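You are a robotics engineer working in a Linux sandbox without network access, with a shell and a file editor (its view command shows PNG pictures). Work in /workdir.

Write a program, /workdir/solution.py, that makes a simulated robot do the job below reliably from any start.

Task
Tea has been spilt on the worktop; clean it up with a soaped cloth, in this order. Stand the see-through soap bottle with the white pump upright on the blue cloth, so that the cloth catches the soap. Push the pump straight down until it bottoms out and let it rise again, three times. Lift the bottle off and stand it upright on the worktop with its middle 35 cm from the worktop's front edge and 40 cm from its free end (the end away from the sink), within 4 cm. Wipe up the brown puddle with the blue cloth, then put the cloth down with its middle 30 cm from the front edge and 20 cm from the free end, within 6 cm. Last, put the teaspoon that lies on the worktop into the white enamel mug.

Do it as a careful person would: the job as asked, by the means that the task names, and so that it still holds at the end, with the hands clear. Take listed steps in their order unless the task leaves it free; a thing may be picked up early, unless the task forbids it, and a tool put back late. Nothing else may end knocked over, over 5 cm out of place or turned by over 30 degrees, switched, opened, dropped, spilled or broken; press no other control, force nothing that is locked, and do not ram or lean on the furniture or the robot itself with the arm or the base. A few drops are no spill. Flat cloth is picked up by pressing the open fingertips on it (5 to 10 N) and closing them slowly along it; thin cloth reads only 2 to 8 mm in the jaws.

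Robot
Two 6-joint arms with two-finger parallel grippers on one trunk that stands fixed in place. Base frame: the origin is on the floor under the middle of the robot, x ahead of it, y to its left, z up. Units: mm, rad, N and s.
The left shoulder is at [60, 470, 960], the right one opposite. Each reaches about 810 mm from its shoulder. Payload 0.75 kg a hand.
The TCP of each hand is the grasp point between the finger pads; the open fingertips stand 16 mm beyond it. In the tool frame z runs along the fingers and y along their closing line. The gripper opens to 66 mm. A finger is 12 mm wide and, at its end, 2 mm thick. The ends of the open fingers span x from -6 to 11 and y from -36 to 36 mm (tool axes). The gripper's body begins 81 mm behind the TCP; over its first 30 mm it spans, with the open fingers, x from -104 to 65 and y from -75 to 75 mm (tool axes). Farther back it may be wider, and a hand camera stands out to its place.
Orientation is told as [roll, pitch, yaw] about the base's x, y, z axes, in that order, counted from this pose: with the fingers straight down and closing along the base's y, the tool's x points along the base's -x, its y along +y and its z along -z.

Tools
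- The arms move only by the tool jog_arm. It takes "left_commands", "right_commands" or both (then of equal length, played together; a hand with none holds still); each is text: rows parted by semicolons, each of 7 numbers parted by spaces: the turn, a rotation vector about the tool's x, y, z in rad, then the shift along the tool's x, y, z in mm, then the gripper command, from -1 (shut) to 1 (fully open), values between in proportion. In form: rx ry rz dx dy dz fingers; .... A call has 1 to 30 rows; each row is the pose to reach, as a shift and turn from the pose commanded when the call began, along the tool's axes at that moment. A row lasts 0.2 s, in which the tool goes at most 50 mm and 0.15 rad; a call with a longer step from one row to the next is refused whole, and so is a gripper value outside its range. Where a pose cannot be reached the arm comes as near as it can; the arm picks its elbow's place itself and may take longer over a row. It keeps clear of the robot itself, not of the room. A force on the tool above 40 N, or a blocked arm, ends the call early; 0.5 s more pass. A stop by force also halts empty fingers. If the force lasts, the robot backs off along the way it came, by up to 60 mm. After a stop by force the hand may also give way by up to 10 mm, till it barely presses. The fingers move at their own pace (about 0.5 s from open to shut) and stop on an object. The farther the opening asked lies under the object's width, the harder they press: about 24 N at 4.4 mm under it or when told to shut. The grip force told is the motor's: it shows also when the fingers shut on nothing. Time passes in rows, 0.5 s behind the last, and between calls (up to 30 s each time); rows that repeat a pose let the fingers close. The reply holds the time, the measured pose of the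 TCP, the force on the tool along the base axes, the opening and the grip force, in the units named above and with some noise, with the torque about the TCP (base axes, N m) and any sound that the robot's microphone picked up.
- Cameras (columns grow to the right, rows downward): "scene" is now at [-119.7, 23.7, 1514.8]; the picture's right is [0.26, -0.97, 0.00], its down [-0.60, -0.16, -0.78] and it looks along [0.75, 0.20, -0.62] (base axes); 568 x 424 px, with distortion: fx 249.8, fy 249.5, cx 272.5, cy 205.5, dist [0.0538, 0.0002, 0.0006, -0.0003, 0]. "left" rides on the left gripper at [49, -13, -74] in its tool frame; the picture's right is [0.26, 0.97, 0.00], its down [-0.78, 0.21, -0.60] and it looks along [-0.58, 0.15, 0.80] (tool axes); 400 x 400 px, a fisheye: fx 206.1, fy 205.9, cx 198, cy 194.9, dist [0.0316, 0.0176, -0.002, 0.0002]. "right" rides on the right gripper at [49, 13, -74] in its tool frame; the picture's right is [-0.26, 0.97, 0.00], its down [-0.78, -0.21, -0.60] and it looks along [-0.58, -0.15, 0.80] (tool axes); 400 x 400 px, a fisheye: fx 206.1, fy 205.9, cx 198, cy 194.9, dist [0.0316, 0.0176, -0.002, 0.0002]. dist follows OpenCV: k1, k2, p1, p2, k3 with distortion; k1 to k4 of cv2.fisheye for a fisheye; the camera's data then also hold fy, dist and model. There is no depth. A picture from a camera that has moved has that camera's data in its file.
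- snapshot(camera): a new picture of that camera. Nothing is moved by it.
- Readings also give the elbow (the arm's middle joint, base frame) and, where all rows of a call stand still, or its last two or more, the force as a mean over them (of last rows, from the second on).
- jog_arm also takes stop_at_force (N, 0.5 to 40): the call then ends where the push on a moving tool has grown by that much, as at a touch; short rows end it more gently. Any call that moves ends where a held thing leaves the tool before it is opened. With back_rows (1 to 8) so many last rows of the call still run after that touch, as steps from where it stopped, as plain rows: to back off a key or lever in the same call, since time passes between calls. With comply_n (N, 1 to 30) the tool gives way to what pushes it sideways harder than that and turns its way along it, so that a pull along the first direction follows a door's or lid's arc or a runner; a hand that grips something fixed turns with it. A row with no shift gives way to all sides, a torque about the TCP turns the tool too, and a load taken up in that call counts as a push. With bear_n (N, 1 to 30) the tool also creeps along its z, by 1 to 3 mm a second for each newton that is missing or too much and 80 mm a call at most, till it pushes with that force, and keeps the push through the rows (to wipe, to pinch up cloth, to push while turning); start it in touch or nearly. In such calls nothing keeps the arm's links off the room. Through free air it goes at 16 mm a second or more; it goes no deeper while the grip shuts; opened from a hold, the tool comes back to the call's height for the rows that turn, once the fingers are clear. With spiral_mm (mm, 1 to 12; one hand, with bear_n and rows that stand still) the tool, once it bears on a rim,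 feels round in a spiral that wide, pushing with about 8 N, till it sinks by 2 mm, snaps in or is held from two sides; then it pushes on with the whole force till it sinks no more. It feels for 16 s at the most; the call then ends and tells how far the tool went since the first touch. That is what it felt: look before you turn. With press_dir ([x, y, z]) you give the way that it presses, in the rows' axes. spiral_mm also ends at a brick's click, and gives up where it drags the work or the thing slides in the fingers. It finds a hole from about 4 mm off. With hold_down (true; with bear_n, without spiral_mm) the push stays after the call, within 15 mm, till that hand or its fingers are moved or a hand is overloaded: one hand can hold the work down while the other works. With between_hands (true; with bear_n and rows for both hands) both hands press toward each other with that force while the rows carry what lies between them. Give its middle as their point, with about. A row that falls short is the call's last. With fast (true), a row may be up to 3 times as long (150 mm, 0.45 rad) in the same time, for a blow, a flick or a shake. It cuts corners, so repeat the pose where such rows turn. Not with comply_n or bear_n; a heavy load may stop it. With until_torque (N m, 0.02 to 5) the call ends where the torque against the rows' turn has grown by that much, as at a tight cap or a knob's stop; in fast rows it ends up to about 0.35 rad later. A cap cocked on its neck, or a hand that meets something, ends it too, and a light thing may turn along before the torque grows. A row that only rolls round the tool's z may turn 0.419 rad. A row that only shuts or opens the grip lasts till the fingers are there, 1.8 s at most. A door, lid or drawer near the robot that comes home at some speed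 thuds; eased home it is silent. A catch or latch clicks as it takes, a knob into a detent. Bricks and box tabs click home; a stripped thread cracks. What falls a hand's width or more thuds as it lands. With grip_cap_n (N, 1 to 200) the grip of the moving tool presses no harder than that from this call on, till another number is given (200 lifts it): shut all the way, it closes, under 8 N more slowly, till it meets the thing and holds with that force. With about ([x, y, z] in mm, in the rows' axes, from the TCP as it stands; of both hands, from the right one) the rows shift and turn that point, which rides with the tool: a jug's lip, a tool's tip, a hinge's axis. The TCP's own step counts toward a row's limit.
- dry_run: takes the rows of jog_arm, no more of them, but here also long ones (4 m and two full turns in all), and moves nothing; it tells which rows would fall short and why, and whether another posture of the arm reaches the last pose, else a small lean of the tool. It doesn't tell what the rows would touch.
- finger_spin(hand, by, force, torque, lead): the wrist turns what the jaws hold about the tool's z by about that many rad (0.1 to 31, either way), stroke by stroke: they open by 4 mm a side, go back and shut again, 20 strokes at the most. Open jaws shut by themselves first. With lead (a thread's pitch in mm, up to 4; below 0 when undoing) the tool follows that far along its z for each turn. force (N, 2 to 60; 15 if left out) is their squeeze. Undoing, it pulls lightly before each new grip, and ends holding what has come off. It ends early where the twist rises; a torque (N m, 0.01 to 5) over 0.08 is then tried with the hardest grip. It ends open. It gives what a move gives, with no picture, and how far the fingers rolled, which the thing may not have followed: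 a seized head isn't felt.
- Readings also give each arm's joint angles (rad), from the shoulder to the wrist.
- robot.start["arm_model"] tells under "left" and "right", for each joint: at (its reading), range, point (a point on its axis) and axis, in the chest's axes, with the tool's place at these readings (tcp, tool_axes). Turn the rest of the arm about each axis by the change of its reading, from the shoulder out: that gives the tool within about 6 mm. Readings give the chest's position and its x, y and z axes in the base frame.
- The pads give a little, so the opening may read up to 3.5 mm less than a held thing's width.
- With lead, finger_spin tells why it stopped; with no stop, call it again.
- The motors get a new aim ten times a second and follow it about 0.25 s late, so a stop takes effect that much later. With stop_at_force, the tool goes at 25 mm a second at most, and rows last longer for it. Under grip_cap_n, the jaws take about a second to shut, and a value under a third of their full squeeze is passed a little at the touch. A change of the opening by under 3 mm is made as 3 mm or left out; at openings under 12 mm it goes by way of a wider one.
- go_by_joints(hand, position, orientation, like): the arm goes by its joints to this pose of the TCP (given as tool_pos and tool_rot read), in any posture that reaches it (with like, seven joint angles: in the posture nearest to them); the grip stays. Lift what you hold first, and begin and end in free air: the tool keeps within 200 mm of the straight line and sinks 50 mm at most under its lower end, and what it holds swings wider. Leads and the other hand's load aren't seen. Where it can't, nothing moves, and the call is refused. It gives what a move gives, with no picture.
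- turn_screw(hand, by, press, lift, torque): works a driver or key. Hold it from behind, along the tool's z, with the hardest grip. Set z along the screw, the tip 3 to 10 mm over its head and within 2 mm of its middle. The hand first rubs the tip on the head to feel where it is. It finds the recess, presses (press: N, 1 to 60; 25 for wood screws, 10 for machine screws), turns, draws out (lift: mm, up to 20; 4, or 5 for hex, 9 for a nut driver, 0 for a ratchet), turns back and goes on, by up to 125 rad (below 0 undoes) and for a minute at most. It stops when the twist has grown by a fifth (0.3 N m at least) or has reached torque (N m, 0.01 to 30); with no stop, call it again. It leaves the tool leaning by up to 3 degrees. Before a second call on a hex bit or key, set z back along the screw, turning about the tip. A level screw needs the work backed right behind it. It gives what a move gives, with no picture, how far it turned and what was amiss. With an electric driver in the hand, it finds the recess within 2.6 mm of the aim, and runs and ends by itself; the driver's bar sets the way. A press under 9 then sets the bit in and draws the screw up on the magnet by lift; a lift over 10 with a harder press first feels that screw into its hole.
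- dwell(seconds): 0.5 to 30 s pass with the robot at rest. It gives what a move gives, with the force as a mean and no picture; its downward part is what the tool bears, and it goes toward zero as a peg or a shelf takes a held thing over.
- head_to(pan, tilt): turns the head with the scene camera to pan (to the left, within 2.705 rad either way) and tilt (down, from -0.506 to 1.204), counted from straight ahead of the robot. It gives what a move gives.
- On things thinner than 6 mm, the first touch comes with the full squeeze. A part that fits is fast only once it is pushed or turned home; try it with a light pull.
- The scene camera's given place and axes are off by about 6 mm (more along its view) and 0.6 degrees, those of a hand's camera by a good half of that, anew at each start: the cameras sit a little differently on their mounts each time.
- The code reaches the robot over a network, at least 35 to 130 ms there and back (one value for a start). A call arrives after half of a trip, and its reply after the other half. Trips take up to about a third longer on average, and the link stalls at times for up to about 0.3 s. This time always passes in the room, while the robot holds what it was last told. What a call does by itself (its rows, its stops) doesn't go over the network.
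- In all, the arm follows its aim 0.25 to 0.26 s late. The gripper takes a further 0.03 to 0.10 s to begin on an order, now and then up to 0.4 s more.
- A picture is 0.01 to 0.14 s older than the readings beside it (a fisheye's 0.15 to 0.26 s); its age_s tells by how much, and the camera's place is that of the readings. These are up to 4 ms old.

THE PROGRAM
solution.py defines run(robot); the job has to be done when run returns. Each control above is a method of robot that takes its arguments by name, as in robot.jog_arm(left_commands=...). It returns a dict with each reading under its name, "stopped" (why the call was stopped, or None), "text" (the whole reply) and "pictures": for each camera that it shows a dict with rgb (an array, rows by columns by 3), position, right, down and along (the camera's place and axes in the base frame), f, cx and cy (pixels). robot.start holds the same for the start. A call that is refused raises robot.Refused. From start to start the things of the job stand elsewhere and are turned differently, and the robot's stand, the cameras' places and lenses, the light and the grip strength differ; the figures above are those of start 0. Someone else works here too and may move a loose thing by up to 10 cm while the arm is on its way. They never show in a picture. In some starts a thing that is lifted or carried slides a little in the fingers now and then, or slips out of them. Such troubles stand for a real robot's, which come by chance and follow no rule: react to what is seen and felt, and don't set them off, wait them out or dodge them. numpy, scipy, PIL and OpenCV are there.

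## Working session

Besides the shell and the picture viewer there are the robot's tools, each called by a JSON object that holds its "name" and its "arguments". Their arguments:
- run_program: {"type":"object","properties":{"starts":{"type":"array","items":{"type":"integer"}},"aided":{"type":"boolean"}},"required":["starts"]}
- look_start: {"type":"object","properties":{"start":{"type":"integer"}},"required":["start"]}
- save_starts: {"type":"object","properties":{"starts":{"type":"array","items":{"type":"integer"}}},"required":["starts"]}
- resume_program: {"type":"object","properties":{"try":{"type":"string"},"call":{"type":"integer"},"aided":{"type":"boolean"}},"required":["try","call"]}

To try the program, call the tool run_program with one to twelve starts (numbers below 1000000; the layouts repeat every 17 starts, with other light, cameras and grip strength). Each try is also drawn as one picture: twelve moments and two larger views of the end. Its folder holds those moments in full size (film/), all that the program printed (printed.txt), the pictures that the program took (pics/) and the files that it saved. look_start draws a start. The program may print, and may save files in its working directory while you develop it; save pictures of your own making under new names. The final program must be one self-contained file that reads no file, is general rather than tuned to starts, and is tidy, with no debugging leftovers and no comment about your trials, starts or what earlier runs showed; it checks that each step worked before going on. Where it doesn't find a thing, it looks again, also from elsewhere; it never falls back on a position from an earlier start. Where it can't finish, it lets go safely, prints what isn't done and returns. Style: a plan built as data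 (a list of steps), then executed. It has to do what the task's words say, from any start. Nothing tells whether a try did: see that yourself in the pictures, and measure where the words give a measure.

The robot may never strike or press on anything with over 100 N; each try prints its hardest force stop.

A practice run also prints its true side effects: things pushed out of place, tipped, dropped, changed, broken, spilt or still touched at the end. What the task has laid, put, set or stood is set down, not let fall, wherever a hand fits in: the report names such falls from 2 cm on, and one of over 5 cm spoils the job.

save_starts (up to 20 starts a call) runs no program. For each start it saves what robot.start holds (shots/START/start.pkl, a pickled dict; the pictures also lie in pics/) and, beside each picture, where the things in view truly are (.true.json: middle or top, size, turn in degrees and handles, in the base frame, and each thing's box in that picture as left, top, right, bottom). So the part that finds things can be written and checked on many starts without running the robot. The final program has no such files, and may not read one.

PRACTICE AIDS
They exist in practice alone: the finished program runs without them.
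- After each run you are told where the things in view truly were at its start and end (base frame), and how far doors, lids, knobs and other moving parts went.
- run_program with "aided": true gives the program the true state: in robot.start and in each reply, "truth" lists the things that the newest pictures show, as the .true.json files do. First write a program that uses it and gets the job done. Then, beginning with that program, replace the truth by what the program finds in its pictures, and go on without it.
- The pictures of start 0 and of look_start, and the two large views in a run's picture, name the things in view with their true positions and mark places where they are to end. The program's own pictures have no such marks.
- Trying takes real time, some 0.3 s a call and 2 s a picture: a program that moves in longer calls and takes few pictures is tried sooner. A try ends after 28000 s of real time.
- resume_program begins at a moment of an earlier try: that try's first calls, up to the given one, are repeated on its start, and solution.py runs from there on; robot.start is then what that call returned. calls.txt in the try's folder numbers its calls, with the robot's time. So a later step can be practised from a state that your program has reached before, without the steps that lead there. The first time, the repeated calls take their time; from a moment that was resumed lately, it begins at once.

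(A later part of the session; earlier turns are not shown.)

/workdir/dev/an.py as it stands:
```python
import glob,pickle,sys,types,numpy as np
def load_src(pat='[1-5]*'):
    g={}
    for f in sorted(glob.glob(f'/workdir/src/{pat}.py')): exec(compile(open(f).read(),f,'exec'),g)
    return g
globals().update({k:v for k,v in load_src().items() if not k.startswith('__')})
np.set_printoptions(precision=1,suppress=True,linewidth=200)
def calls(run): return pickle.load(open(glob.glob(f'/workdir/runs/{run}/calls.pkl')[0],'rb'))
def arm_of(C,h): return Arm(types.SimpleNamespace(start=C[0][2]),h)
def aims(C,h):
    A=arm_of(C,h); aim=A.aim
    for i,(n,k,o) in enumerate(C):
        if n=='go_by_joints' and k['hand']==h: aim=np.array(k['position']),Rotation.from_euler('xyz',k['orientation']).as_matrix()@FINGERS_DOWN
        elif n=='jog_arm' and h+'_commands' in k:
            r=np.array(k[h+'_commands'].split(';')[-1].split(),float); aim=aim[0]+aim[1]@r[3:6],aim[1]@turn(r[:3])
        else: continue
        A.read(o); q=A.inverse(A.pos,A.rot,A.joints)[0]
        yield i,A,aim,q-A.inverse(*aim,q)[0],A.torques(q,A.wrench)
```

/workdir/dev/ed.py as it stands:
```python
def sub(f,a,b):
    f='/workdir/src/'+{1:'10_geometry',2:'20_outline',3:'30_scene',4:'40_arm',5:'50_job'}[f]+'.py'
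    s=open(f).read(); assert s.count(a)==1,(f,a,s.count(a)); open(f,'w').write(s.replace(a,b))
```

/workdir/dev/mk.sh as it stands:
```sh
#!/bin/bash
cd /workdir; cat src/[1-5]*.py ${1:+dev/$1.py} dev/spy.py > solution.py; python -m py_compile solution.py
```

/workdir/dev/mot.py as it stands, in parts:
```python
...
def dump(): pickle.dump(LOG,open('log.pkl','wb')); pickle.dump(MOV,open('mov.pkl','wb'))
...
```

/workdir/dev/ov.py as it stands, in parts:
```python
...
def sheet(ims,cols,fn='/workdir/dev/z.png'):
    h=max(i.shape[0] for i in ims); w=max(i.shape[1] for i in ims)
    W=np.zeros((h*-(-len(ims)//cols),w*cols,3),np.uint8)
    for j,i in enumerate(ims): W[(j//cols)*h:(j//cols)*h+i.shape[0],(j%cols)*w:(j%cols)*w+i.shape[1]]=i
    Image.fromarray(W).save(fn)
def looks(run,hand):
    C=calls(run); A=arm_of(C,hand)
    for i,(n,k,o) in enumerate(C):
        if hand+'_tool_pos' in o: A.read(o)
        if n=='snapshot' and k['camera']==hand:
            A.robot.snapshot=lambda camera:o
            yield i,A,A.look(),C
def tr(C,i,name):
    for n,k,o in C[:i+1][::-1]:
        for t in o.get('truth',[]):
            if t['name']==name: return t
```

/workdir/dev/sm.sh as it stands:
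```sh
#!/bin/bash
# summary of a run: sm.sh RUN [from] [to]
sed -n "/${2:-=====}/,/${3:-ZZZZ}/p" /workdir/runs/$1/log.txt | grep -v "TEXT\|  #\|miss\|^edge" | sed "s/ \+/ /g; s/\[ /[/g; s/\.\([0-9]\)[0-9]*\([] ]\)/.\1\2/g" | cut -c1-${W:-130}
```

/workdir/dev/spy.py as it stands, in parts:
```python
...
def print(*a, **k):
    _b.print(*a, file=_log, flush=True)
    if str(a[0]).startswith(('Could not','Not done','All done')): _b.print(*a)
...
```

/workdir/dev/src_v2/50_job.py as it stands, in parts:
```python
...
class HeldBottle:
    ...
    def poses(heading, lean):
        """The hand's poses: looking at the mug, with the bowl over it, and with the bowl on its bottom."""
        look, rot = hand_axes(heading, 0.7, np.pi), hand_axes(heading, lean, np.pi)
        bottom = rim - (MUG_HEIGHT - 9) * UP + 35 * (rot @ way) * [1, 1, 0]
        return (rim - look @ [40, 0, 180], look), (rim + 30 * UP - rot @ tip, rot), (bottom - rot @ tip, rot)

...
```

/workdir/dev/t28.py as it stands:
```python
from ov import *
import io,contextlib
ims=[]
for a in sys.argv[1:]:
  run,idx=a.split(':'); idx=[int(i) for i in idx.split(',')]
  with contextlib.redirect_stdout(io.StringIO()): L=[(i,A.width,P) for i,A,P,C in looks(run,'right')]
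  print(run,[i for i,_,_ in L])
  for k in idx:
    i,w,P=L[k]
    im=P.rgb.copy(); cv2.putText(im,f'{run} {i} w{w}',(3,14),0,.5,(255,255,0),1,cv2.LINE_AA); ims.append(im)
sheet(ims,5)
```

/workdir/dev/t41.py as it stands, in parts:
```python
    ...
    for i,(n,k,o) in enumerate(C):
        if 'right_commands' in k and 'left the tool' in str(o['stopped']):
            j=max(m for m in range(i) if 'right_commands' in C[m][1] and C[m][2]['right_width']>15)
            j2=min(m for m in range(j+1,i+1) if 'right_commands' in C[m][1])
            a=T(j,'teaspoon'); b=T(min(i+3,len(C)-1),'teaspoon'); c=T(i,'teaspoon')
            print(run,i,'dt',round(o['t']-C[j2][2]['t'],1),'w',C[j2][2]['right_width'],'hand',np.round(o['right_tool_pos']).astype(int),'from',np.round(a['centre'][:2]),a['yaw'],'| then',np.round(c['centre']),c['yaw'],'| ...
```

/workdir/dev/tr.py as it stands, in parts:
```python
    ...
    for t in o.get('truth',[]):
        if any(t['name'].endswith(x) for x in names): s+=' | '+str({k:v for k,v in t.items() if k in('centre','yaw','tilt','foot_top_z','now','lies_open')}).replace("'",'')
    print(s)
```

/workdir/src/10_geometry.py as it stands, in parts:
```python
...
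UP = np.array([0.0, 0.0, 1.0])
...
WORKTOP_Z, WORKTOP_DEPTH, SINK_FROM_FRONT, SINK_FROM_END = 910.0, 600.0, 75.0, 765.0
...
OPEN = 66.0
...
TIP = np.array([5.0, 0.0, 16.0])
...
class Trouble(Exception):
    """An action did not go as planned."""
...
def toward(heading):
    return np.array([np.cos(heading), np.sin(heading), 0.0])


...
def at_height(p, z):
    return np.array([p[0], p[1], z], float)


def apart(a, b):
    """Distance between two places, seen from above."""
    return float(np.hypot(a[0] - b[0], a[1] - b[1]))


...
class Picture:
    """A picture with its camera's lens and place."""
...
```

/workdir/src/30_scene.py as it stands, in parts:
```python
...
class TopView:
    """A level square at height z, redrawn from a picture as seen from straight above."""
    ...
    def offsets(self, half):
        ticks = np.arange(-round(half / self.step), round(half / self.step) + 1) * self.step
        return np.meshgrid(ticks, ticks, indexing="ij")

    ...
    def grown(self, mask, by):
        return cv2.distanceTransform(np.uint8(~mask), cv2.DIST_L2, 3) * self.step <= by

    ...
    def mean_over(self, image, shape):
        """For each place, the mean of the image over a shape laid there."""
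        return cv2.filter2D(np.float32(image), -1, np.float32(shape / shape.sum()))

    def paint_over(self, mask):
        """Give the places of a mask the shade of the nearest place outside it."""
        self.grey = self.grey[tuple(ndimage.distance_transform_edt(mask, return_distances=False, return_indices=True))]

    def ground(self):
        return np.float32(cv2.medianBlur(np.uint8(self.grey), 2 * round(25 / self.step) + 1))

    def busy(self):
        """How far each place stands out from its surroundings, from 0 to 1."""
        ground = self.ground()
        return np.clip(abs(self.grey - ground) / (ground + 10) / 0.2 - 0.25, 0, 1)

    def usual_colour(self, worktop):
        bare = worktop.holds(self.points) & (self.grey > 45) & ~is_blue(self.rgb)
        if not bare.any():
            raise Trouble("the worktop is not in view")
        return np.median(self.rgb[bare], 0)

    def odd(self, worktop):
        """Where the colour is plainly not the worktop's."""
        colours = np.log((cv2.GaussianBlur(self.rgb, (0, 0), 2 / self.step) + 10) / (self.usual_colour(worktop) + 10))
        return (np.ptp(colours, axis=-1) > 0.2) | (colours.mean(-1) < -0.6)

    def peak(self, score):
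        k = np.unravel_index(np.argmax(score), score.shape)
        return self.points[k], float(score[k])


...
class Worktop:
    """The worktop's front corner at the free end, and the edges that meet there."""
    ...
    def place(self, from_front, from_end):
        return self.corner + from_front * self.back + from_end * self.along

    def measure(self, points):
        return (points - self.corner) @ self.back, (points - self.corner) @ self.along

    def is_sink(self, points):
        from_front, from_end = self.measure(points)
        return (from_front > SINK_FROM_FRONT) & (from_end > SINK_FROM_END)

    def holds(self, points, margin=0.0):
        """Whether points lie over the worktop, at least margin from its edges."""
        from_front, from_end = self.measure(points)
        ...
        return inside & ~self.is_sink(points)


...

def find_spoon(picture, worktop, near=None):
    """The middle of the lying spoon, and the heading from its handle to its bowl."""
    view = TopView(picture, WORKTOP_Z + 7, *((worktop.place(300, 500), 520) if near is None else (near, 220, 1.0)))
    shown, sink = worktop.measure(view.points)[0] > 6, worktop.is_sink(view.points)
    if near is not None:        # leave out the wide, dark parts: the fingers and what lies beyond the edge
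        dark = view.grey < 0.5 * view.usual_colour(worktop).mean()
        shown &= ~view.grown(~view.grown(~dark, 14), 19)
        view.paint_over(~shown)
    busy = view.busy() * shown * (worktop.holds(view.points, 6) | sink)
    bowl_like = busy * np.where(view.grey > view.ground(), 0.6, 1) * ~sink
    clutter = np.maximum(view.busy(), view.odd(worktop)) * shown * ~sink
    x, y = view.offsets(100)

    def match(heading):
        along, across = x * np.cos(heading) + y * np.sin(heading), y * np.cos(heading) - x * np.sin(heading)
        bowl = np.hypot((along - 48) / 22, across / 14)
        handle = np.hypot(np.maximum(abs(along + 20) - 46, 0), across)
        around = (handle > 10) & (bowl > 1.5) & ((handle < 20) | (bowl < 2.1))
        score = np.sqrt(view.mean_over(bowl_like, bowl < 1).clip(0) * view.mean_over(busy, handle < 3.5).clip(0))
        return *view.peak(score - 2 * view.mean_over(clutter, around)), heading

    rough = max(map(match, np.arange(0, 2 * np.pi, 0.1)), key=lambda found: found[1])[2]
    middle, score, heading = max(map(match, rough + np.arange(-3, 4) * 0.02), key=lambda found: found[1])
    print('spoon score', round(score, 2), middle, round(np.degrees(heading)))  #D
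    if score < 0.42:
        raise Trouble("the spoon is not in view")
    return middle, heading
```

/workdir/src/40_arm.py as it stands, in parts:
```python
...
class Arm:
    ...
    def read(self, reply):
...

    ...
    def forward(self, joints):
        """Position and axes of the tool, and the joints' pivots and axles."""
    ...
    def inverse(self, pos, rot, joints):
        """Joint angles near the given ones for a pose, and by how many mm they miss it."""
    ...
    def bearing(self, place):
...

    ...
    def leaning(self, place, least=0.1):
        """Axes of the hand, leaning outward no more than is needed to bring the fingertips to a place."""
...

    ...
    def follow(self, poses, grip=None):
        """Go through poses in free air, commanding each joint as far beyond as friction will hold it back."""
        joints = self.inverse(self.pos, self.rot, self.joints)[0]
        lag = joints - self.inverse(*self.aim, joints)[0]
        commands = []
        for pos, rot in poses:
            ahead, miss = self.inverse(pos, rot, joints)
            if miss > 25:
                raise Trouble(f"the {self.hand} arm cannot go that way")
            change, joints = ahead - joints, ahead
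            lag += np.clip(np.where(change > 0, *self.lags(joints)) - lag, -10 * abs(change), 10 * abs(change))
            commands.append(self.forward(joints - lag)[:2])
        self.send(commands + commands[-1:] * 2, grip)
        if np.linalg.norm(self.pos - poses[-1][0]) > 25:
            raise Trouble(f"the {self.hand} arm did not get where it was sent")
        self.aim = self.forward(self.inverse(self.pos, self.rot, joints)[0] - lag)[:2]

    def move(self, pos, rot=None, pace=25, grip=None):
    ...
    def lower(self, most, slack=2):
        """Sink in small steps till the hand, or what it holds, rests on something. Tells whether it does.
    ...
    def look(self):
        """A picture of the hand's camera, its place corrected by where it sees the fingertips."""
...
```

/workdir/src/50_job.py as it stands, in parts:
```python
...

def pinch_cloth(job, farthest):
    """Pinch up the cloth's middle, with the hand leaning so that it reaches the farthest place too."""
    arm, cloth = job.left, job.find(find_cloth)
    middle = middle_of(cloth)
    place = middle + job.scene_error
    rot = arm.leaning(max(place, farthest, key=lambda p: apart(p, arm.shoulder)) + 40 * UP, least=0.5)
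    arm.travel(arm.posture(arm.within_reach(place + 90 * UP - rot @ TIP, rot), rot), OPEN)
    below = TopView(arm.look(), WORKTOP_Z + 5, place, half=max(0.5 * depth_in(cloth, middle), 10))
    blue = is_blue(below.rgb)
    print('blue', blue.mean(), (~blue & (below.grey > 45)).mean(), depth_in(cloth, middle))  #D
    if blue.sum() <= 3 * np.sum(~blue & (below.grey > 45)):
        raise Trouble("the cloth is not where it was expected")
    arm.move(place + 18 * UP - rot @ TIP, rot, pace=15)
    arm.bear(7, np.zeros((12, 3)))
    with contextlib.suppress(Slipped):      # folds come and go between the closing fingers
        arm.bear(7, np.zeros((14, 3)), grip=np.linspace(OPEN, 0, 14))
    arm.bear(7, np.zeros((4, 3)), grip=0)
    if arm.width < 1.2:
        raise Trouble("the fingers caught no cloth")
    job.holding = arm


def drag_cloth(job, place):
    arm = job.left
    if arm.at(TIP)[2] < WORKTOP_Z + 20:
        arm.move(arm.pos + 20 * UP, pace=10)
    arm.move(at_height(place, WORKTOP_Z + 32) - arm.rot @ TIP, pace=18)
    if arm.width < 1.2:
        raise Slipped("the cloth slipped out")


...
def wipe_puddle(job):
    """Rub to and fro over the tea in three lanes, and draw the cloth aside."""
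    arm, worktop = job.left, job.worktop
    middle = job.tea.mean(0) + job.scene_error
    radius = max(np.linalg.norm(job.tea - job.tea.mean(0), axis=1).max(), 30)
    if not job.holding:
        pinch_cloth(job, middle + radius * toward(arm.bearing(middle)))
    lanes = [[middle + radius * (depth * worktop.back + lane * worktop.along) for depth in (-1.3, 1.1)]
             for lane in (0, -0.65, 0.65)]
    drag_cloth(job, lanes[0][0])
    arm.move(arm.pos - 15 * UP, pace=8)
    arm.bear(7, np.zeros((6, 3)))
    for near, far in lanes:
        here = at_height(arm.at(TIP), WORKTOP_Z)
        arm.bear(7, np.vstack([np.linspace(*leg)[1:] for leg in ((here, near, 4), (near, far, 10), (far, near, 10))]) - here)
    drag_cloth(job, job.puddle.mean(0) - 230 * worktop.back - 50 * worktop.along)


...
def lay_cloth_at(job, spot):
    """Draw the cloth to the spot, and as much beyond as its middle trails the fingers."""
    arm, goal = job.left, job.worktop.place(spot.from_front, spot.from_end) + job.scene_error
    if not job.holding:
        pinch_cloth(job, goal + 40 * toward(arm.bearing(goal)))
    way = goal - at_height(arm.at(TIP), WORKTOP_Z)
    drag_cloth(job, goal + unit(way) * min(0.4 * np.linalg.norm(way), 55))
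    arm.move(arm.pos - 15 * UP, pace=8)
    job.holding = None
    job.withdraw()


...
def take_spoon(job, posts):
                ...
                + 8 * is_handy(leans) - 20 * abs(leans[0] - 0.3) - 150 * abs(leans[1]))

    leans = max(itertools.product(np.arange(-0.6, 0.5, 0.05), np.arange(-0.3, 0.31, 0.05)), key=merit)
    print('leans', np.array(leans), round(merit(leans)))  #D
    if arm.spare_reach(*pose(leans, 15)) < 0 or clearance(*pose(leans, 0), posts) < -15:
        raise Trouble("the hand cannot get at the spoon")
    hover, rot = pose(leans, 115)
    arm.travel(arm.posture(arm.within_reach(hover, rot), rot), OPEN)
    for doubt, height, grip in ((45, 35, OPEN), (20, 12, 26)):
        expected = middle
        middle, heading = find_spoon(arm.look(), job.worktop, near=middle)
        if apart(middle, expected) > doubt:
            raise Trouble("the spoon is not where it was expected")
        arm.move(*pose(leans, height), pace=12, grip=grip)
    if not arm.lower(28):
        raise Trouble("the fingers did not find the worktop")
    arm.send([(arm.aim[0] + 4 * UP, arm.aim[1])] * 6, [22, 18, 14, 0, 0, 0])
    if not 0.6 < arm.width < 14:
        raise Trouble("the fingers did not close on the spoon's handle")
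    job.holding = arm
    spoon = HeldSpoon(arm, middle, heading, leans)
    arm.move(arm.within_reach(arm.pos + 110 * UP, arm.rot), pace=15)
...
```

```bash
cd /workdir && grep -c "out of reach" runs/01[389]*/log.txt | grep -v ":0"; cd dev; cat > t46.py <<'EOF'
# smallest wrist bend and largest miss per run
from an import *
import re
for run in sys.argv[1:]:
    C=calls(run); s=run
    for h in('left','right'):
        v=[(abs(o[h+'_joint angles'][5]),i) for i,(n,k,o) in enumerate(C) if h+'_commands' in k]
        if v: s+=f' {h[0]} {min(v)[0]:.2f}@{min(v)[1]}'
    m=[np.linalg.norm([float(x) for x in re.findall(r'-?\d+\.?\d*(?:e.\d+)?',l)]) for l in open(f'../runs/{run}/log.txt') if l.startswith('     miss')]
    print(s,'miss',np.round(sorted(m)[-2:]))
EOF
python t46.py $(ls ../runs | grep "^019_"); cd ..; dev/sm.sh 019_start29 "===== put the spoon" | grep -v "^mug sc\|^bottle sc" | head -24
```

```text
runs/018_start7/log.txt:1
runs/019_start31/log.txt:5
019_start17 l 0.24@119 r 0.95@155 miss [ 7. 10.]
019_start19 l 0.23@120 r 0.46@154 miss [6. 9.]
019_start20 l 0.43@115 r 0.56@155 miss [7. 8.]
019_start22 l 0.40@112 r 0.48@164 miss [5. 9.]
019_start23 l 0.27@119 r 0.50@153 miss [6. 9.]
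019_start24 l 0.36@111 r 0.48@182 miss [7. 9.]
019_start26 l 0.24@120 r 0.49@153 miss [ 8. 10.]
019_start27 l 0.24@120 r 0.48@153 miss [ 7. 12.]
019_start29 l 0.27@120 r 1.33@156 miss [8. 9.]
019_start30 l 0.24@124 r 0.47@164 miss [ 6. 12.]
019_start31 l 0.01@123 miss [11. 11.]
019_start33 l 0.34@111 r 0.49@154 miss [5. 5.]
===== put the spoon into the mug
spoon score 0.5 [326.1 -173.6 917. ] 286
leans [0.3 -0. ] 118
camera [6.1 -3.5 -12.2] 0.45
spoon score 0.7 [328.1 -166.6 917. ] 290
spoon score 0.3 [420.1 -130.6 917. ] 126
Could not put the spoon into the mug: the spoon is not in view
spoon score 0.6 [400.1 -213.6 917. ] 298
leans [0.0 -0. ] 105
spoon score 0.6 [402.1 -205.6 917. ] 301
spoon score 0.4 [461.1 -291.6 917. ] 5
Could not put the spoon into the mug: the spoon is not where it was expected
spoon score 0.6 [400.1 -213.6 917. ] 298
leans [0.0 -0. ] 105
spoon score 0.6 [403.1 -205.6 917. ] 301
spoon score 0.4 [465.1 -291.6 917. ] 3
Could not put the spoon into the mug: the spoon is not where it was expected
spoon score 0.6 [400.1 -213.6 917. ] 298
leans [0.0 -0. ] 105
spoon score 0.6 [402.1 -204.6 917. ] 301
spoon score 0.4 [465.1 -290.6 917. ] 5
Could not put the spoon into the mug: the spoon is not where it was expected
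spoon score 0.7 [402.1 -215.6 917. ] 299
leans [0.0 -0. ] 105
```

```bash
cd /workdir/dev && python t28.py 019_start29:0,1,2,3,4
```

```text
019_start29 [146, 148, 155, 157, 164, 166, 173, 175, 182, 184, 191, 193]
```

View /workdir/dev/z.png

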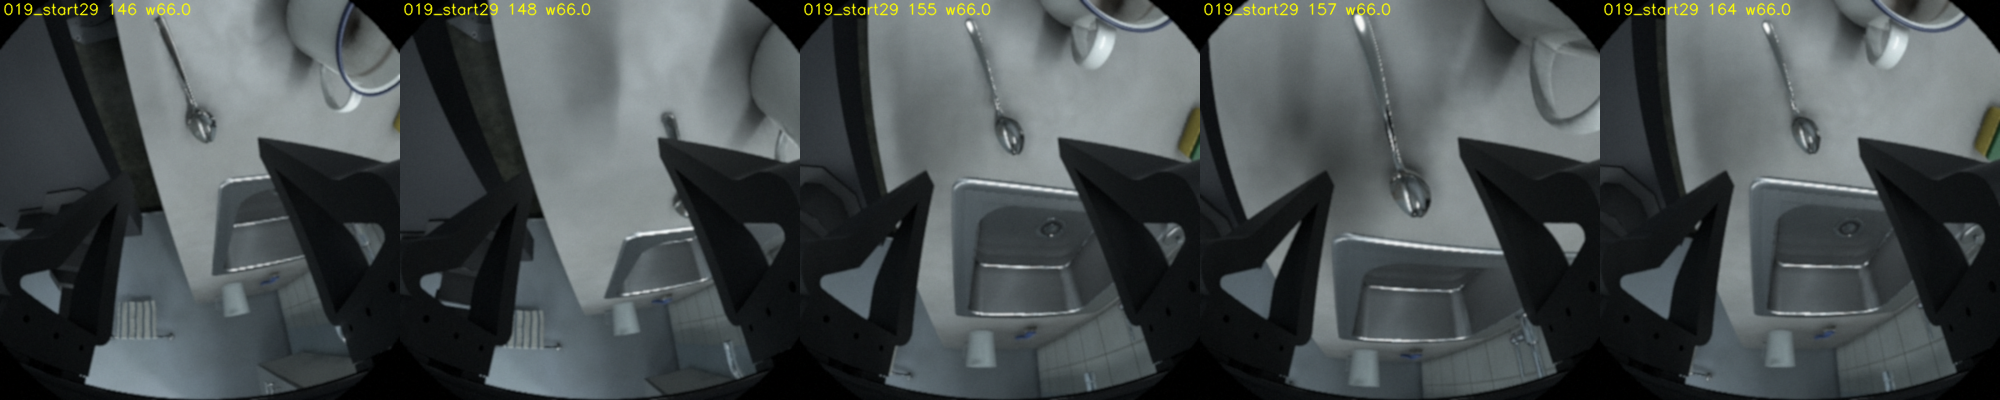

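```bash
cd /workdir/dev && cat > t47.py <<'EOF'
from ov import *
import io,contextlib
ims=[]
for a in sys.argv[1:]:
    run,i=a.split(':'); i=int(i); C=calls(run)
    with contextlib.redirect_stdout(io.StringIO()):
        W=Worktop([Picture(o['pictures']['scene']) for n,k,o in C if n=='snapshot'][0]); P={j:P for j,A,P,_ in looks(run,'right')}[i]
    near=np.array(tr(C,i,'teaspoon')['centre'])
    view=TopView(P,917,near,110,1.0); raw=view.rgb.copy()
    shown=W.measure(view.points)[0]>6
    dark=view.grey<0.5*view.usual_colour(W).mean(); shown&=~view.grown(~view.grown(~dark,14),19); view.paint_over(~shown)
    g=lambda m:np.uint8(np.dstack([m*255.]*3))
    ims+=[np.uint8(raw),g(view.busy()*shown),g(view.odd(W)*shown)]
sheet(ims,6)
EOF
python t47.py 019_start29:155 019_start29:157 018_start1:$(python t28.py 018_start1:1 | grep -o '[0-9]\+' | sed -n 4p) 018_start13:$(python t28.py 018_start13:1 | grep -o '[0-9]\+' | sed -n 4p); grep -h "^camera" ../runs/01[389]*/log.txt | sed 's/camera//; s/ \+/ /g; s/\(\.[0-9]\)[0-9]\([] ]\)/\1\2/g' | tr '\n' ';'
```

```text
 [ 4.3 1.7 -0.3] 0.61; [-1.6 -0.5 -2.0] 0.61; [ 4.3 -1.1 -5.6] 0.52; [ 7.2 -0.6 -5.6] 0.72; [-4.1 2.5 -1.4] 0.64; [-2.5 -5. -5.7] 0.43; [-4.2 -0.6 -0.8 ] 0.62; [ 0.3 3.6 -0.4] 0.78; [ 1.2 -4.2 2.9] 0.66; [-1.6 -1.2 0.6] 0.74; [2.9 3.4 0.1] 0.62; [-3.3 5.8 9.0] 0.52; [-1.2 -1.3 1.6] 0.64; [-0.0 -1.7 3.3 ] 0.72; [-0.8 -0.3 0.1] 0.64; [ 1.7 -3.7 -0.4] 0.51; [ 4.3 1.6 -0.7] 0.63; [-1.5 -1.0 -1.9] 0.56; [-0.4 1.1 -1. ] 0.59; [-1.0 -1.1 -0.5 ] 0.76; [ 4.2 -1.1 -5.9] 0.52; [ 7.5 -0.7 -5.8] 0.7; [-4.1 2.5 -1.4] 0.64; [-2.6 -5.0 -6.5] 0.45; [ 0.2 1.9 -0.0] 0.64; [ 2.2 -0.9 0.6] 0.76; [3.0 3.4 0.1] 0.62; [-0.4 4.3 2.9] 0.54; [-0.8 -0.4 0.2] 0.64; [ 0.9 -3.1 1.0] 0.51; [2.2 3.0 5.3] 0.48; [-0.3 2.6 -0.0] 0.76; [ 5.0 -2.5 -9.5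] 0.63; [ 2.1 -2.5 1.9 ] 0.59; [-3.0 -4.1 4.0] 0.62; [-5.6 1.3 0.1] 0.78; [-0.6 3.0 0.1] 0.54; [ 1.5 -0.1 -5.2] 0.72; [ 2.3 -3.9 4.2 ] 0.55; [ 1.8 0.5 -2. ] 0.67; [ 4.3 -1.0 -0.7] 0.52; [-2.3 2.3 4.3] 0.5; [ 0.6 -3.1 -2.6] 0.62; [ 0.1 -4.6 -3.6] 0.52; [-1.4 3.3 1.7] 0.62; [ 1.4 -1.5 -1.6] 0.45; [ 1.0 -3.4 2.3] 0.65; [ 2.7 -0.8 0.2] 0.72; [0.2 0.6 0.8] 0.63; [ 6.1 -3.5 -12.2] 0.45; [-1.4 0.9 1.1] 0.64; [-7.5 0.6 12.8] 0.53; [-0.4 1.6 1.1] 0.65; [ 3.1 -1.9 -3.9] 0.61; [-3.1 5.1 4.5 ] 0.71;Traceback (most recent call last):
  File "/workdir/dev/t47.py", line 7, in <module>
    W=Worktop([Picture(o['pictures']['scene']) for n,k,o in C if n=='snapshot'][0]); P={j:P for j,A,P,_ in looks(run,'right')}[i]
                       ~~~~~~~~~~~~~^^^^^^^^^
KeyError: 'scene'
```

View /workdir/dev/z.png

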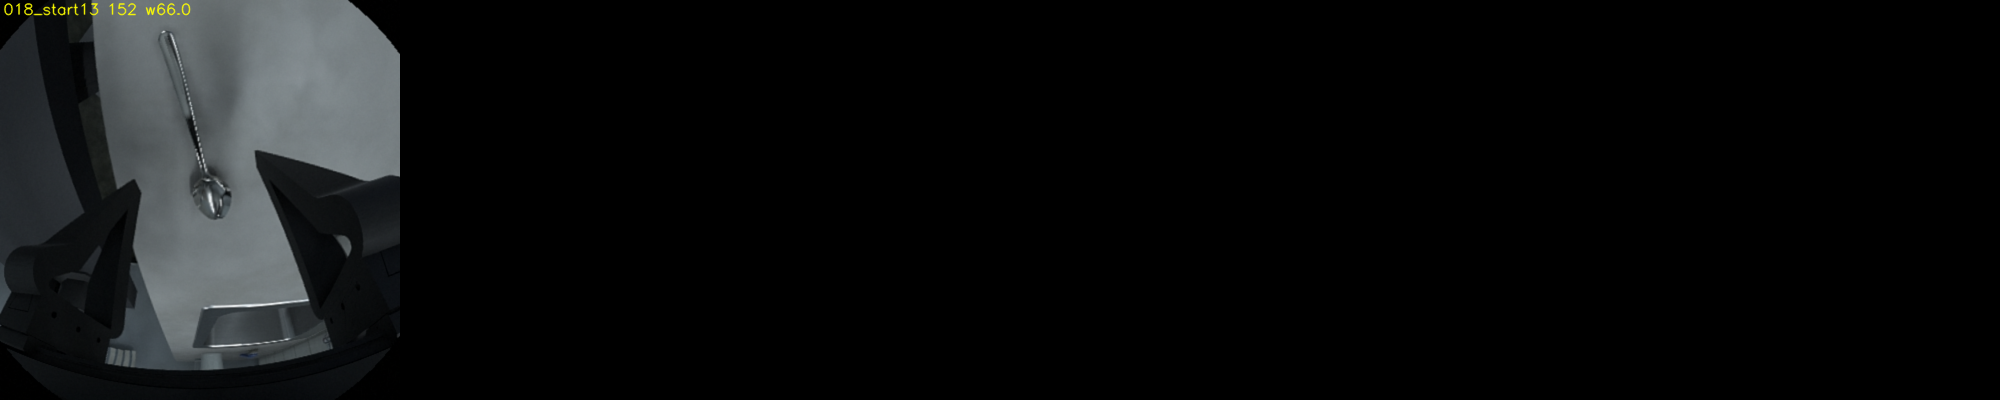

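```bash
cd /workdir/dev && sed -i "s/\[Picture(o\['pictures'\]\['scene'\]) for n,k,o in C if n=='snapshot'\]/[Picture(o['pictures']['scene']) for n,k,o in C if k.get('camera')=='scene']/" t47.py && python t47.py 019_start29:155 019_start29:157 018_start13:152 018_start1:$(python t28.py 018_start1:1 | grep -o '[0-9]\+' | sed -n 4p)
```

```text
(no output)
```

View /workdir/dev/z.png

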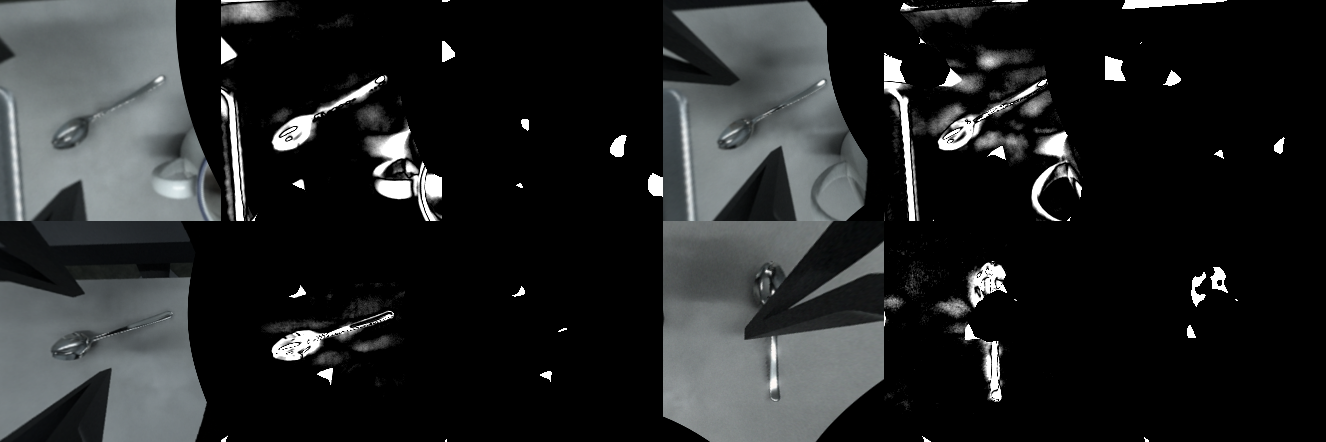

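```bash
cd /workdir/dev && cat > t48a.py <<'EOF'
from ov import *
import io,contextlib,os
D=[]
for run in sorted(os.listdir('../runs')):
    if not (run[:3]>='013' and os.path.exists(f'../runs/{run}/calls.pkl')): continue
    C=calls(run)
    try:
      with contextlib.redirect_stdout(io.StringIO()):
        W=Worktop([Picture(o['pictures']['scene']) for n,k,o in C if k.get('camera')=='scene'][0])
        L=[(i,A.pos.copy(),A.rot.copy(),A.width,P) for i,A,P,_ in looks(run,'right')]
    except Exception as e: print(run,e); continue
    n=0
    for i,pos,rot,w,P in L:
        t=tr(C,i,'teaspoon')
        if t is None: continue
        c=np.array(t['centre'])
        if w>60 and c[2]<925 and rot[2,2]<-.75 and apart(pos,c)<170 and pos[2]<1060 and n<6:
            n+=1; D.append((run,i,pos,rot,P.__dict__,W.__dict__,c,np.radians(t['yaw'])))
pickle.dump(D,open('near.pkl','wb')); print(len(D))
EOF
python t48a.py; cat > t48.py <<'EOF'
from ov import *
from multiprocessing import Pool
D=pickle.load(open('near.pkl','rb'))
def obj(cls,d): o=cls.__new__(cls); o.__dict__=d; return o
def scores(P,W,near,h0,doubt):
    view=TopView(P,917,near,160,1.0)
    shown,sink=W.measure(view.points)[0]>6,W.is_sink(view.points)
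    dark=view.grey<0.5*view.usual_colour(W).mean(); shown&=~view.grown(~view.grown(~dark,14),19); view.paint_over(~shown)
    b0=view.busy(); busy=b0*shown*(W.holds(view.points,6)|sink)
    bowl_like=busy*np.where(view.grey>view.ground(),.6,1)*~sink
    cl=[np.maximum(b,view.odd(W))*shown*~sink for b in (b0,b0**2,b0**3)]
    x,y=view.offsets(100); win=np.hypot(*view.offsets(160))<doubt; best=np.full((5,4),-9.)
    for heading in h0+np.arange(-6,7)*.05:
        along,across=x*np.cos(heading)+y*np.sin(heading),y*np.cos(heading)-x*np.sin(heading)
        bowl=np.hypot((along-48)/22,across/14); handle=np.hypot(np.maximum(abs(along+20)-46,0),across)
        around=(handle>10)&(bowl>1.5)&((handle<20)|(bowl<2.1))
        s=np.sqrt(view.mean_over(bowl_like,bowl<1).clip(0)*view.mean_over(busy,handle<3.5).clip(0)); c=[view.mean_over(k,around) for k in cl]
        for j,v in enumerate((s-2*c[0],s-c[0],s-2*c[1],s-c[1],s-2*c[2])):
            p,sc=view.peak(np.where(win,v,-9))
            if sc>best[j,0]: best[j]=sc,p[0],p[1],heading
    return best
def one(k):
    run,i,pos,rot,P,W,c,h=D[k]; P=obj(Picture,P); W=obj(Worktop,W); r=np.random.default_rng(k)
    aimed=apart(pos+rot@TIP,c)<(70 if pos[2]>1000 else 40)
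    pos_=scores(P,W,c,h,30) if aimed else None
    for _ in range(9):
        q=c+r.uniform(80,110)*toward(r.uniform(0,6.3)) if aimed else at_height(pos+rot@TIP,917)
        if W.holds(q,15): break
    neg=scores(P,W,q,h,30) if apart(q,c)>65 else None
    return run,i,pos[2],pos_,neg,c,h
if __name__=='__main__':
    R=Pool(2).map(one,range(len(D))); pickle.dump(R,open('near_r.pkl','wb')); np.set_printoptions(precision=2)
    for j in range(5):
        p=np.sort([r[3][j,0] for r in R if r[3] is not None]); n=np.sort([r[4][j,0] for r in R if r[4] is not None])
        print(j,len(p),p[:7],np.median(p).round(2),'|',len(n),n[-7:])
    print(sorted((round(r[3][2,0],2),r[0],r[1]) for r in R if r[3] is not None)[:5]); print(sorted((round(r[4][2,0],2),r[0],r[1]) for r in R if r[4] is not None)[-5:])
EOF
time python t48.py
```

```text
178
0 158 [0.34 0.35 0.43 0.52 0.53 0.57 0.57] 0.77 | 167 [0.23 0.24 0.24 0.26 0.27 0.28 0.31]
1 158 [0.45 0.45 0.47 0.56 0.57 0.6  0.63] 0.79 | 167 [0.29 0.29 0.29 0.3  0.3  0.34 0.35]
2 158 [0.48 0.48 0.5  0.58 0.6  0.61 0.62] 0.8 | 167 [0.27 0.27 0.28 0.28 0.29 0.3  0.36]
3 158 [0.51 0.51 0.52 0.59 0.6  0.61 0.66] 0.8 | 167 [0.31 0.31 0.31 0.31 0.32 0.36 0.37]
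4 158 [0.51 0.52 0.53 0.59 0.61 0.62 0.64] 0.81 | 167 [0.28 0.28 0.29 0.29 0.29 0.31 0.37]
[(np.float64(0.48), '019_start29', 157), (np.float64(0.48), '019_start29', 166), (np.float64(0.5), '017_start6', 27), (np.float64(0.58), '017_start5', 31), (np.float64(0.6), '018_start13', 152)]
[(np.float64(0.28), '014_start7', 19), (np.float64(0.28), '017_start6', 25), (np.float64(0.29), '017_start5', 31), (np.float64(0.3), '016_start6', 28), (np.float64(0.36), '019_start29', 146)]
real	1m23.479s
user	2m31.869s
sys	0m9.410s
```

```bash
cd /workdir/dev && python - <<'EOF'
from ed import sub
f='/workdir/src/30_scene.py'; s=open(f).read(); k=s.index('def find_spoon')
s=s[:k]+'''def fit_spoon(view, worktop, shown, clutter, headings, allowed=True):
    """The middle and the heading, from handle to bowl, at which a spoon's shape stands out best from clutter."""
    sink, shown = worktop.is_sink(view.points), shown & (worktop.measure(view.points)[0] > 6)
    busy = view.busy() * shown * (worktop.holds(view.points, 6) | sink)
    bowl_like = busy * np.where(view.grey > view.ground(), 0.6, 1) * ~sink
    clutter = np.maximum(clutter, view.odd(worktop)) * shown * ~sink
    x, y = view.offsets(100)

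    def match(heading):
        along, across = x * np.cos(heading) + y * np.sin(heading), y * np.cos(heading) - x * np.sin(heading)
        bowl = np.hypot((along - 48) / 22, across / 14)
        handle = np.hypot(np.maximum(abs(along + 20) - 46, 0), across)
        around = (handle > 10) & (bowl > 1.5) & ((handle < 20) | (bowl < 2.1))
        score = np.sqrt(view.mean_over(bowl_like, bowl < 1).clip(0) * view.mean_over(busy, handle < 3.5).clip(0))
        return *view.peak((score - 2 * view.mean_over(clutter, around)) * allowed), heading

    rough = max(map(match, headings), key=lambda found: found[1])[2]
    middle, score, heading = max(map(match, rough + np.arange(-3, 4) * 0.02), key=lambda found: found[1])
    print('spoon score', round(score, 2), middle, round(np.degrees(heading)))  #D
    if score < 0.42:
        raise Trouble("the spoon is not in view")
    return middle, heading


def find_spoon(picture, worktop):
    view = TopView(picture, WORKTOP_Z + 7, worktop.place(300, 500), 520)
    return fit_spoon(view, worktop, True, view.busy(), np.arange(0, 2 * np.pi, 0.1))


def see_spoon(picture, worktop, middle, heading, doubt):
    """The spoon in a picture from close by, if it is within doubt mm of where it was thought to be."""
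    view = TopView(picture, WORKTOP_Z + 7, middle, 180, 1.0)
    dark = view.grey < 0.5 * view.usual_colour(worktop).mean()
    hidden = view.grown(~view.grown(~dark, 14), 19) | (worktop.measure(view.points)[0] < 6)
    view.paint_over(hidden)         # the fingers, and what lies beyond the edge
    clutter = view.busy() ** 3      # the hand's soft shadow counts for little
    near = np.linalg.norm(view.points - middle, axis=-1) < doubt
    return fit_spoon(view, worktop, ~hidden, clutter, heading + np.arange(-4, 5) * 0.1, near)
'''
open(f,'w').write(s)
sub(5,'''    for doubt, height, grip in ((45, 35, OPEN), (20, 12, 26)):
        expected = middle
        middle, heading = find_spoon(arm.look(), job.worktop, near=middle)
        if apart(middle, expected) > doubt:
            raise Trouble("the spoon is not where it was expected")
''','''    for doubt, height, grip in ((55, 35, OPEN), (25, 12, 26)):
        middle, heading = see_spoon(arm.look(), job.worktop, middle, heading, doubt)
''')
sub(4,'''        lag = joints - self.inverse(*self.aim, joints)[0]
''','''        lag = np.clip(joints - self.inverse(*self.aim, joints)[0], -0.15, 0.15)
''')
sub(4,'''        if np.linalg.norm(self.pos - poses[-1][0]) > 25:
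            raise Trouble(f"the {self.hand} arm did not get where it was sent")
        self.aim = self.forward(self.inverse(self.pos, self.rot, joints)[0] - lag)[:2]
''','''        self.aim = self.forward(self.inverse(self.pos, self.rot, self.joints)[0] - lag)[:2]
        if np.linalg.norm(self.pos - poses[-1][0]) > 25:
            raise Trouble(f"the {self.hand} arm did not get where it was sent")
''')
sub(5,'''def pinch_cloth(job, farthest):
    """Pinch up the cloth's middle, with the hand leaning so that it reaches the farthest place too."""
''','''def pinch_cloth(job):
    """Press the open fingertips on the cloth's middle and close them slowly."""
''')
sub(5,'''    rot = arm.leaning(max(place, farthest, key=lambda p: apart(p, arm.shoulder)) + 40 * UP, least=0.5)
''','''    rot = arm.leaning(place + 40 * UP, least=0.5)
''')
sub(5,'''def drag_cloth(job, place):
    arm = job.left
''','''def drag_cloth(job, place, beyond=0.0):
    """Draw the cloth to a place, with the hand leaning so that it can reach so much beyond."""
    arm = job.left
    rot = arm.leaning(at_height(place, WORKTOP_Z + 40) + beyond * toward(arm.bearing(place)), least=0.5)
''')
sub(5,"WORKTOP_Z + 32) - arm.rot @ TIP, pace=18)","WORKTOP_Z + 32) - rot @ TIP, rot, pace=18)")
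sub(5,"pinch_cloth(job, middle + radius * toward(arm.bearing(middle)))","pinch_cloth(job)")
sub(5,"drag_cloth(job, lanes[0][0])","drag_cloth(job, lanes[0][0], beyond=2.2 * radius)")
sub(5,"pinch_cloth(job, goal + 40 * toward(arm.bearing(goal)))","pinch_cloth(job)")
EOF
cd ..; dev/sm.sh 019_start26 "===== put the spoon" "===== see"; python dev/tr.py 019_start26 134 161 "enamel mug" teaspoon | grep -v snap | sed 's/foot_top_z/z/g; s/centre/c/g; s/\.0//g' | sed -n '1,2p;9,24p'; grep -A1 "out of reach" runs/018_start7/log.txt | cut -c1-250;  grep -B1 "out of reach" runs/018_start7/log.txt | head -1
```

```text
===== put the spoon into the mug
mug score 0.6 [585.7 -151.1 990. ]
bottle score 0.3 [641.7 84.8 1114. ]
spoon score 0.6 [342.9 -88.6 917. ] 272
leans [0.3 -0. ] 118
camera [1.4 -1.5 -1.6] 0.45
spoon score 0.8 [332.9 -86.6 917. ] 272
spoon score 0.6 [330.9 -77.6 917. ] 270
handle 1.1 ref 0.46
rim score 1.1 [566.7 -162.1 998. ]
choice 20 [56, 56] 55 tip [-82.9 0. 34.7] w 7.0
handle 1.2 ref 0.46
mug score 0.6 [585.7 -151.1 990. ]
rim score 1.1 [546.7 -186.1 998. ]
MUG line 0.77
===== see that the bottle is still at its place
135 jog_ [331.1, -58.8, 939.6] w26 g0.1  | {c: [333, -97, 917], yaw: -87, tilt: 0, z: [910, 924]} | {c: [552, -159, 950], yaw: 178, tilt: 0, z: [910, 990]}
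136 jog_ [331.4, -57.8, 937.3] w26 g0  | {c: [333, -97, 917], yaw: -87, tilt: 0, z: [910, 924]} | {c: [552, -159, 950], yaw: 178, tilt: 0, z: [910, 990]}
144 jog_ [320.4, -78.6, 1031.8] w7 g26.8  | {c: [325, -117, 1020], yaw: -88, tilt: 4, z: [1008, 1032]} | {c: [552, -159, 950], yaw: 178, tilt: 0, z: [910, 990]}
145 jog_ [465.9, -224.3, 1107.4] w7 g26.4  | {c: [464, -229, 1067], yaw: -126, tilt: 61, z: [1002, 1132]} | {c: [552, -159, 950], yaw: 178, tilt: 0, z: [910, 990]}
147 jog_ [577.9, -146, 1110.8] w7 g27  | {c: [582, -141, 1070], yaw: -120, tilt: 77, z: [1000, 1140]} | {c: [552, -159, 950], yaw: 178, tilt: 0, z: [910, 990]}
150 jog_ [572.1, -158.5, 1019.8] w7 g27.3  | {c: [575, -151, 981], yaw: -123, tilt: 77, z: [912, 1051]} | {c: [552, -159, 950], yaw: 178, tilt: 0, z: [910, 990]}
151 jog_ [572.3, -158.3, 1019.3] w7 g27.5  | {c: [575, -151, 981], yaw: -123, tilt: 76, z: [911, 1051]} | {c: [552, -159, 950], yaw: 178, tilt: 0, z: [910, 990]}
152 jog_ [570.9, -159, 1012.7] w7 g26.4  | {c: [570, -156, 977], yaw: -124, tilt: 66, z: [910, 1044]} | {c: [541, -174, 950], yaw: 177, tilt: 0, z: [910, 990]}
153 jog_ [570.8, -159.1, 1005.9] w6.7 g27.2  | {c: [568, -159, 973], yaw: -124, tilt: 59, z: [909, 1037]} | {c: [537, -179, 950], yaw: 176, tilt: 0, z: [910, 990]}
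154 jog_ [571.3, -159.2, 1004.4] w19.9 g0.1  | {c: [568, -159, 973], yaw: -125, tilt: 59, z: [909, 1036]} | {c: [537, -179, 950], yaw: 176, tilt: 0, z: [910, 990]}
155 jog_ [554.7, -178.3, 1053.7] w19.9 g0.1  | {c: [565, -162, 973], yaw: -123, tilt: 59, z: [909, 1036]} | {c: [534, -183, 950], yaw: 177, tilt: 0, z: [910, 990]}
156 jog_ [445.6, -231.7, 1102] w66.1 g0.1  | {c: [565, -162, 973], yaw: -123, tilt: 59, z: [909, 1036]} | {c: [534, -183, 950], yaw: 177, tilt: 0, z: [910, 990]}
158 jog_ [408.7, -276.6, 1174] w66.1 g0.1  | {c: [565, -162, 973], yaw: -123, tilt: 59, z: [909, 1036]} | {c: [534, -183, 950], yaw: 177, tilt: 0, z: [910, 990]}
159 jog_ [304.4, -469.9, 1157.8] w66.1 g0  | {c: [565, -162, 973], yaw: -123, tilt: 59, z: [909, 1036]} | {c: [534, -183, 950], yaw: 177, tilt: 0, z: [910, 990]}
     TEXT ['left hand out of reach, approached as far as the arm can: row 6 (row 6: joint 5 at its end (1 is at the shoulder); short by 10.0 mm and 0.0 rad)', 'stops so far: 1, the hardest at 40 N']
     miss [ 9.73 -4.55 -5.3 ]
  #75 t128.5 L jog8 [365.4, 344.0, 1254.0] F [1.1, -0.2, -8.1] w 66.0   
```

```bash
cd /workdir/dev && cat > t49.py <<'EOF'
# spoon's true state at the mug
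from ov import *
import re
for run in sys.argv[1:]:
    C=calls(run); js=[i for i,(n,k,o) in enumerate(C) if 'right_commands' in k]
    for a,b in zip(js,js[1:]):
        oa,ob=C[a][2],C[b][2]
        if 0.6<oa['right_width']<14 and ob['right_width']>15 and oa['right_tool_pos'][2]>975:
            k=js.index(a); d=max(m for m in range(k+1) if C[js[m]][1]['right_commands'].count(';')>4); i=js[d]
            s0,s1,s2=tr(C,i,'teaspoon'),tr(C,a,'teaspoon'),tr(C,js[k+3],'teaspoon'); m0,m2=tr(C,js[d-1],'enamel mug'),tr(C,js[k+3],'enamel mug')
            g=js[max(m for m in range(k) if C[js[m]][2]['right_width']>15)]
            rim=re.findall(r'rim score.*?(\d+)\. *\]',open(f'../runs/{run}/log.txt').read())
            print(run,'touch z',round(C[g][2]['right_tool_pos'][2]),'rim',rim[-2:-1],'down: tcp',round(C[i][2]['right_tool_pos'][2]),'low',s0['foot_top_z'][0],'tilt',s0['tilt'],'| after',k-d,'low',s1['foot_top_z'][0],'tilt',s1['tilt'],'| fell',s1['centre'][2]-s2['centre'][2],'mug moved',round(apart(m0['centre'],m2['centre'])))
EOF
python t49.py $(ls ../runs | grep "^01[89]_")
```

```text
018_start1 touch z 929 rim ['998'] down: tcp 1011 low 919.0 tilt 73 | after 4 low 910.0 tilt 73 | fell 13.0 mug moved 6
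018_start11 touch z 929 rim ['998'] down: tcp 1010 low 922.0 tilt 72 | after 5 low 911.0 tilt 72 | fell 11.0 mug moved 4
018_start13 touch z 929 rim ['994'] down: tcp 1009 low 918.0 tilt 71 | after 4 low 911.0 tilt 71 | fell 9.0 mug moved 1
018_start15 touch z 929 rim ['998'] down: tcp 1014 low 933.0 tilt 72 | after 3 low 923.0 tilt 72 | fell 24.0 mug moved 0
018_start4 touch z 928 rim ['1002'] down: tcp 1008 low 928.0 tilt 74 | after 3 low 919.0 tilt 75 | fell 19.0 mug moved 0
018_start7 touch z 926 rim ['998'] down: tcp 1008 low 916.0 tilt 77 | after 3 low 911.0 tilt 77 | fell 12.0 mug moved 0
018_start8 touch z 932 rim ['1014'] down: tcp 1011 low 925.0 tilt 66 | after 3 low 916.0 tilt 66 | fell 16.0 mug moved 16
019_start17 touch z 926 rim ['986'] down: tcp 1009 low 920.0 tilt 83 | after 5 low 913.0 tilt 83 | fell 11.0 mug moved 0
019_start19 touch z 927 rim ['990'] down: tcp 1012 low 919.0 tilt 76 | after 4 low 911.0 tilt 75 | fell 12.0 mug moved 0
019_start20 touch z 931 rim ['986'] down: tcp 1012 low 926.0 tilt 75 | after 3 low 916.0 tilt 75 | fell 17.0 mug moved 0
019_start22 touch z 929 rim ['1006'] down: tcp 1010 low 921.0 tilt 73 | after 3 low 912.0 tilt 73 | fell 13.0 mug moved 0
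019_start23 touch z 927 rim ['1006'] down: tcp 1008 low 920.0 tilt 73 | after 4 low 911.0 tilt 73 | fell 11.0 mug moved 0
019_start24 touch z 926 rim ['994'] down: tcp 1008 low 917.0 tilt 74 | after 4 low 911.0 tilt 74 | fell 10.0 mug moved 0
019_start26 touch z 926 rim ['998'] down: tcp 1020 low 912.0 tilt 77 | after 3 low 909.0 tilt 59 | fell 0.0 mug moved 30
019_start27 touch z 929 rim ['994'] down: tcp 1011 low 926.0 tilt 73 | after 4 low 914.0 tilt 73 | fell 14.0 mug moved 0
019_start30 touch z 927 rim ['1018'] down: tcp 1006 low 911.0 tilt 76 | after 3 low 910.0 tilt 75 | fell 12.0 mug moved 1
019_start33 touch z 927 rim ['1002'] down: tcp 1004 low 915.0 tilt 71 | after 3 low 911.0 tilt 71 | fell 7.0 mug moved 0
```

```bash
cd /workdir/dev && cat > t50.py <<'EOF'
from ov import *
for run in sys.argv[1:]:
    C=calls(run); s=''
    for i,(n,k,o) in enumerate(C):
        if k.get('bear_n',0)>=15:
            p=tr(C,i,'soap pump')['now']; F=np.linalg.norm(o.get('left_mean force',o['left_wrist_force']))
            s+=(' |' if k['bear_n']==15 else '')+f" {p:.1f}/{F:.0f}"+('!' if o['stopped'] else '')
    print(run[4:],s)
EOF
python t50.py $(ls ../runs | grep "^01[89]_")
```

```text
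start0  | 11.8/23 13.0/28 13.0/35 | 13.0/22 13.0/30 | 12.5/24 13.0/29
start1  | 13.0/26 13.0/32 | 13.0/26 13.0/34 | 12.6/25 13.0/31
start11  | 11.8/25 13.0/28 | 11.5/25 13.0/28 13.0/35 | 11.4/25 13.0/28 13.0/34
start13  | 12.6/26 13.0/31 | 12.5/26 13.0/32 | 13.0/26 13.0/32
start15  | 11.9/25 13.0/29 13.0/36 | 13.0/25 13.0/32 | 12.6/26 13.0/30
start4  | 12.0/24 13.0/29 | 13.0/23 13.0/32 | 12.5/25 13.0/30
start7  | 12.6/24 13.0/29 | 12.6/24 13.0/29 | 12.8/24 13.0/29
start8  | 12.0/28 13.0/32 8.1/38! | 13.0/27 13.0/35 | 12.5/28 13.0/32
start17  | 12.3/24 13.0/28 | 12.1/24 13.0/28 | 12.1/24 13.0/28
start19  | 12.6/26 13.0/30 | 12.5/26 13.0/30 | 12.4/26 13.0/30
start20  | 12.7/24 13.0/28 | 13.0/24 13.0/30 | 12.8/24 13.0/29
start22  | 12.3/29 13.0/33 | 12.2/29 13.0/33 | 12.0/29 13.0/32 9.5/38!
start23  | 12.1/24 13.0/28 | 13.0/23 13.0/30 | 12.1/24 13.0/29
start24  | 12.4/23 13.0/28 | 12.4/24 13.0/28 | 13.0/24 13.0/30
start26  | 12.8/25 13.0/30 | 13.0/25 13.0/34 | 13.0/26 13.0/32
start27  | 12.5/27 13.0/32 | 13.0/28 13.0/35 | 12.9/27 13.0/33
start29  | 13.0/25 13.0/31 | 13.0/25 13.0/31 | 12.3/24 13.0/30
start30  | 11.9/25 13.0/31 13.0/37 | 13.0/25 13.0/34 | 12.2/25 13.0/31
start31  | 11.4/23 13.0/26 13.0/31 | 13.0/22 13.0/28 | 11.8/23 13.0/27
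start33  | 12.4/22 13.0/27 | 12.8/22 13.0/28 | 12.7/22 13.0/28
```

```bash
cd /workdir/dev && python - <<'EOF'
from ed import sub
sub(5,"((15, 12), (18, 6), (21, 6))","((15, 12), (18, 6), (19, 6))")
sub(5,"        arm.lower(9)\n","        arm.lower(5)\n")
EOF
cd ..; dev/mk.sh
```

```text
(no output)
```

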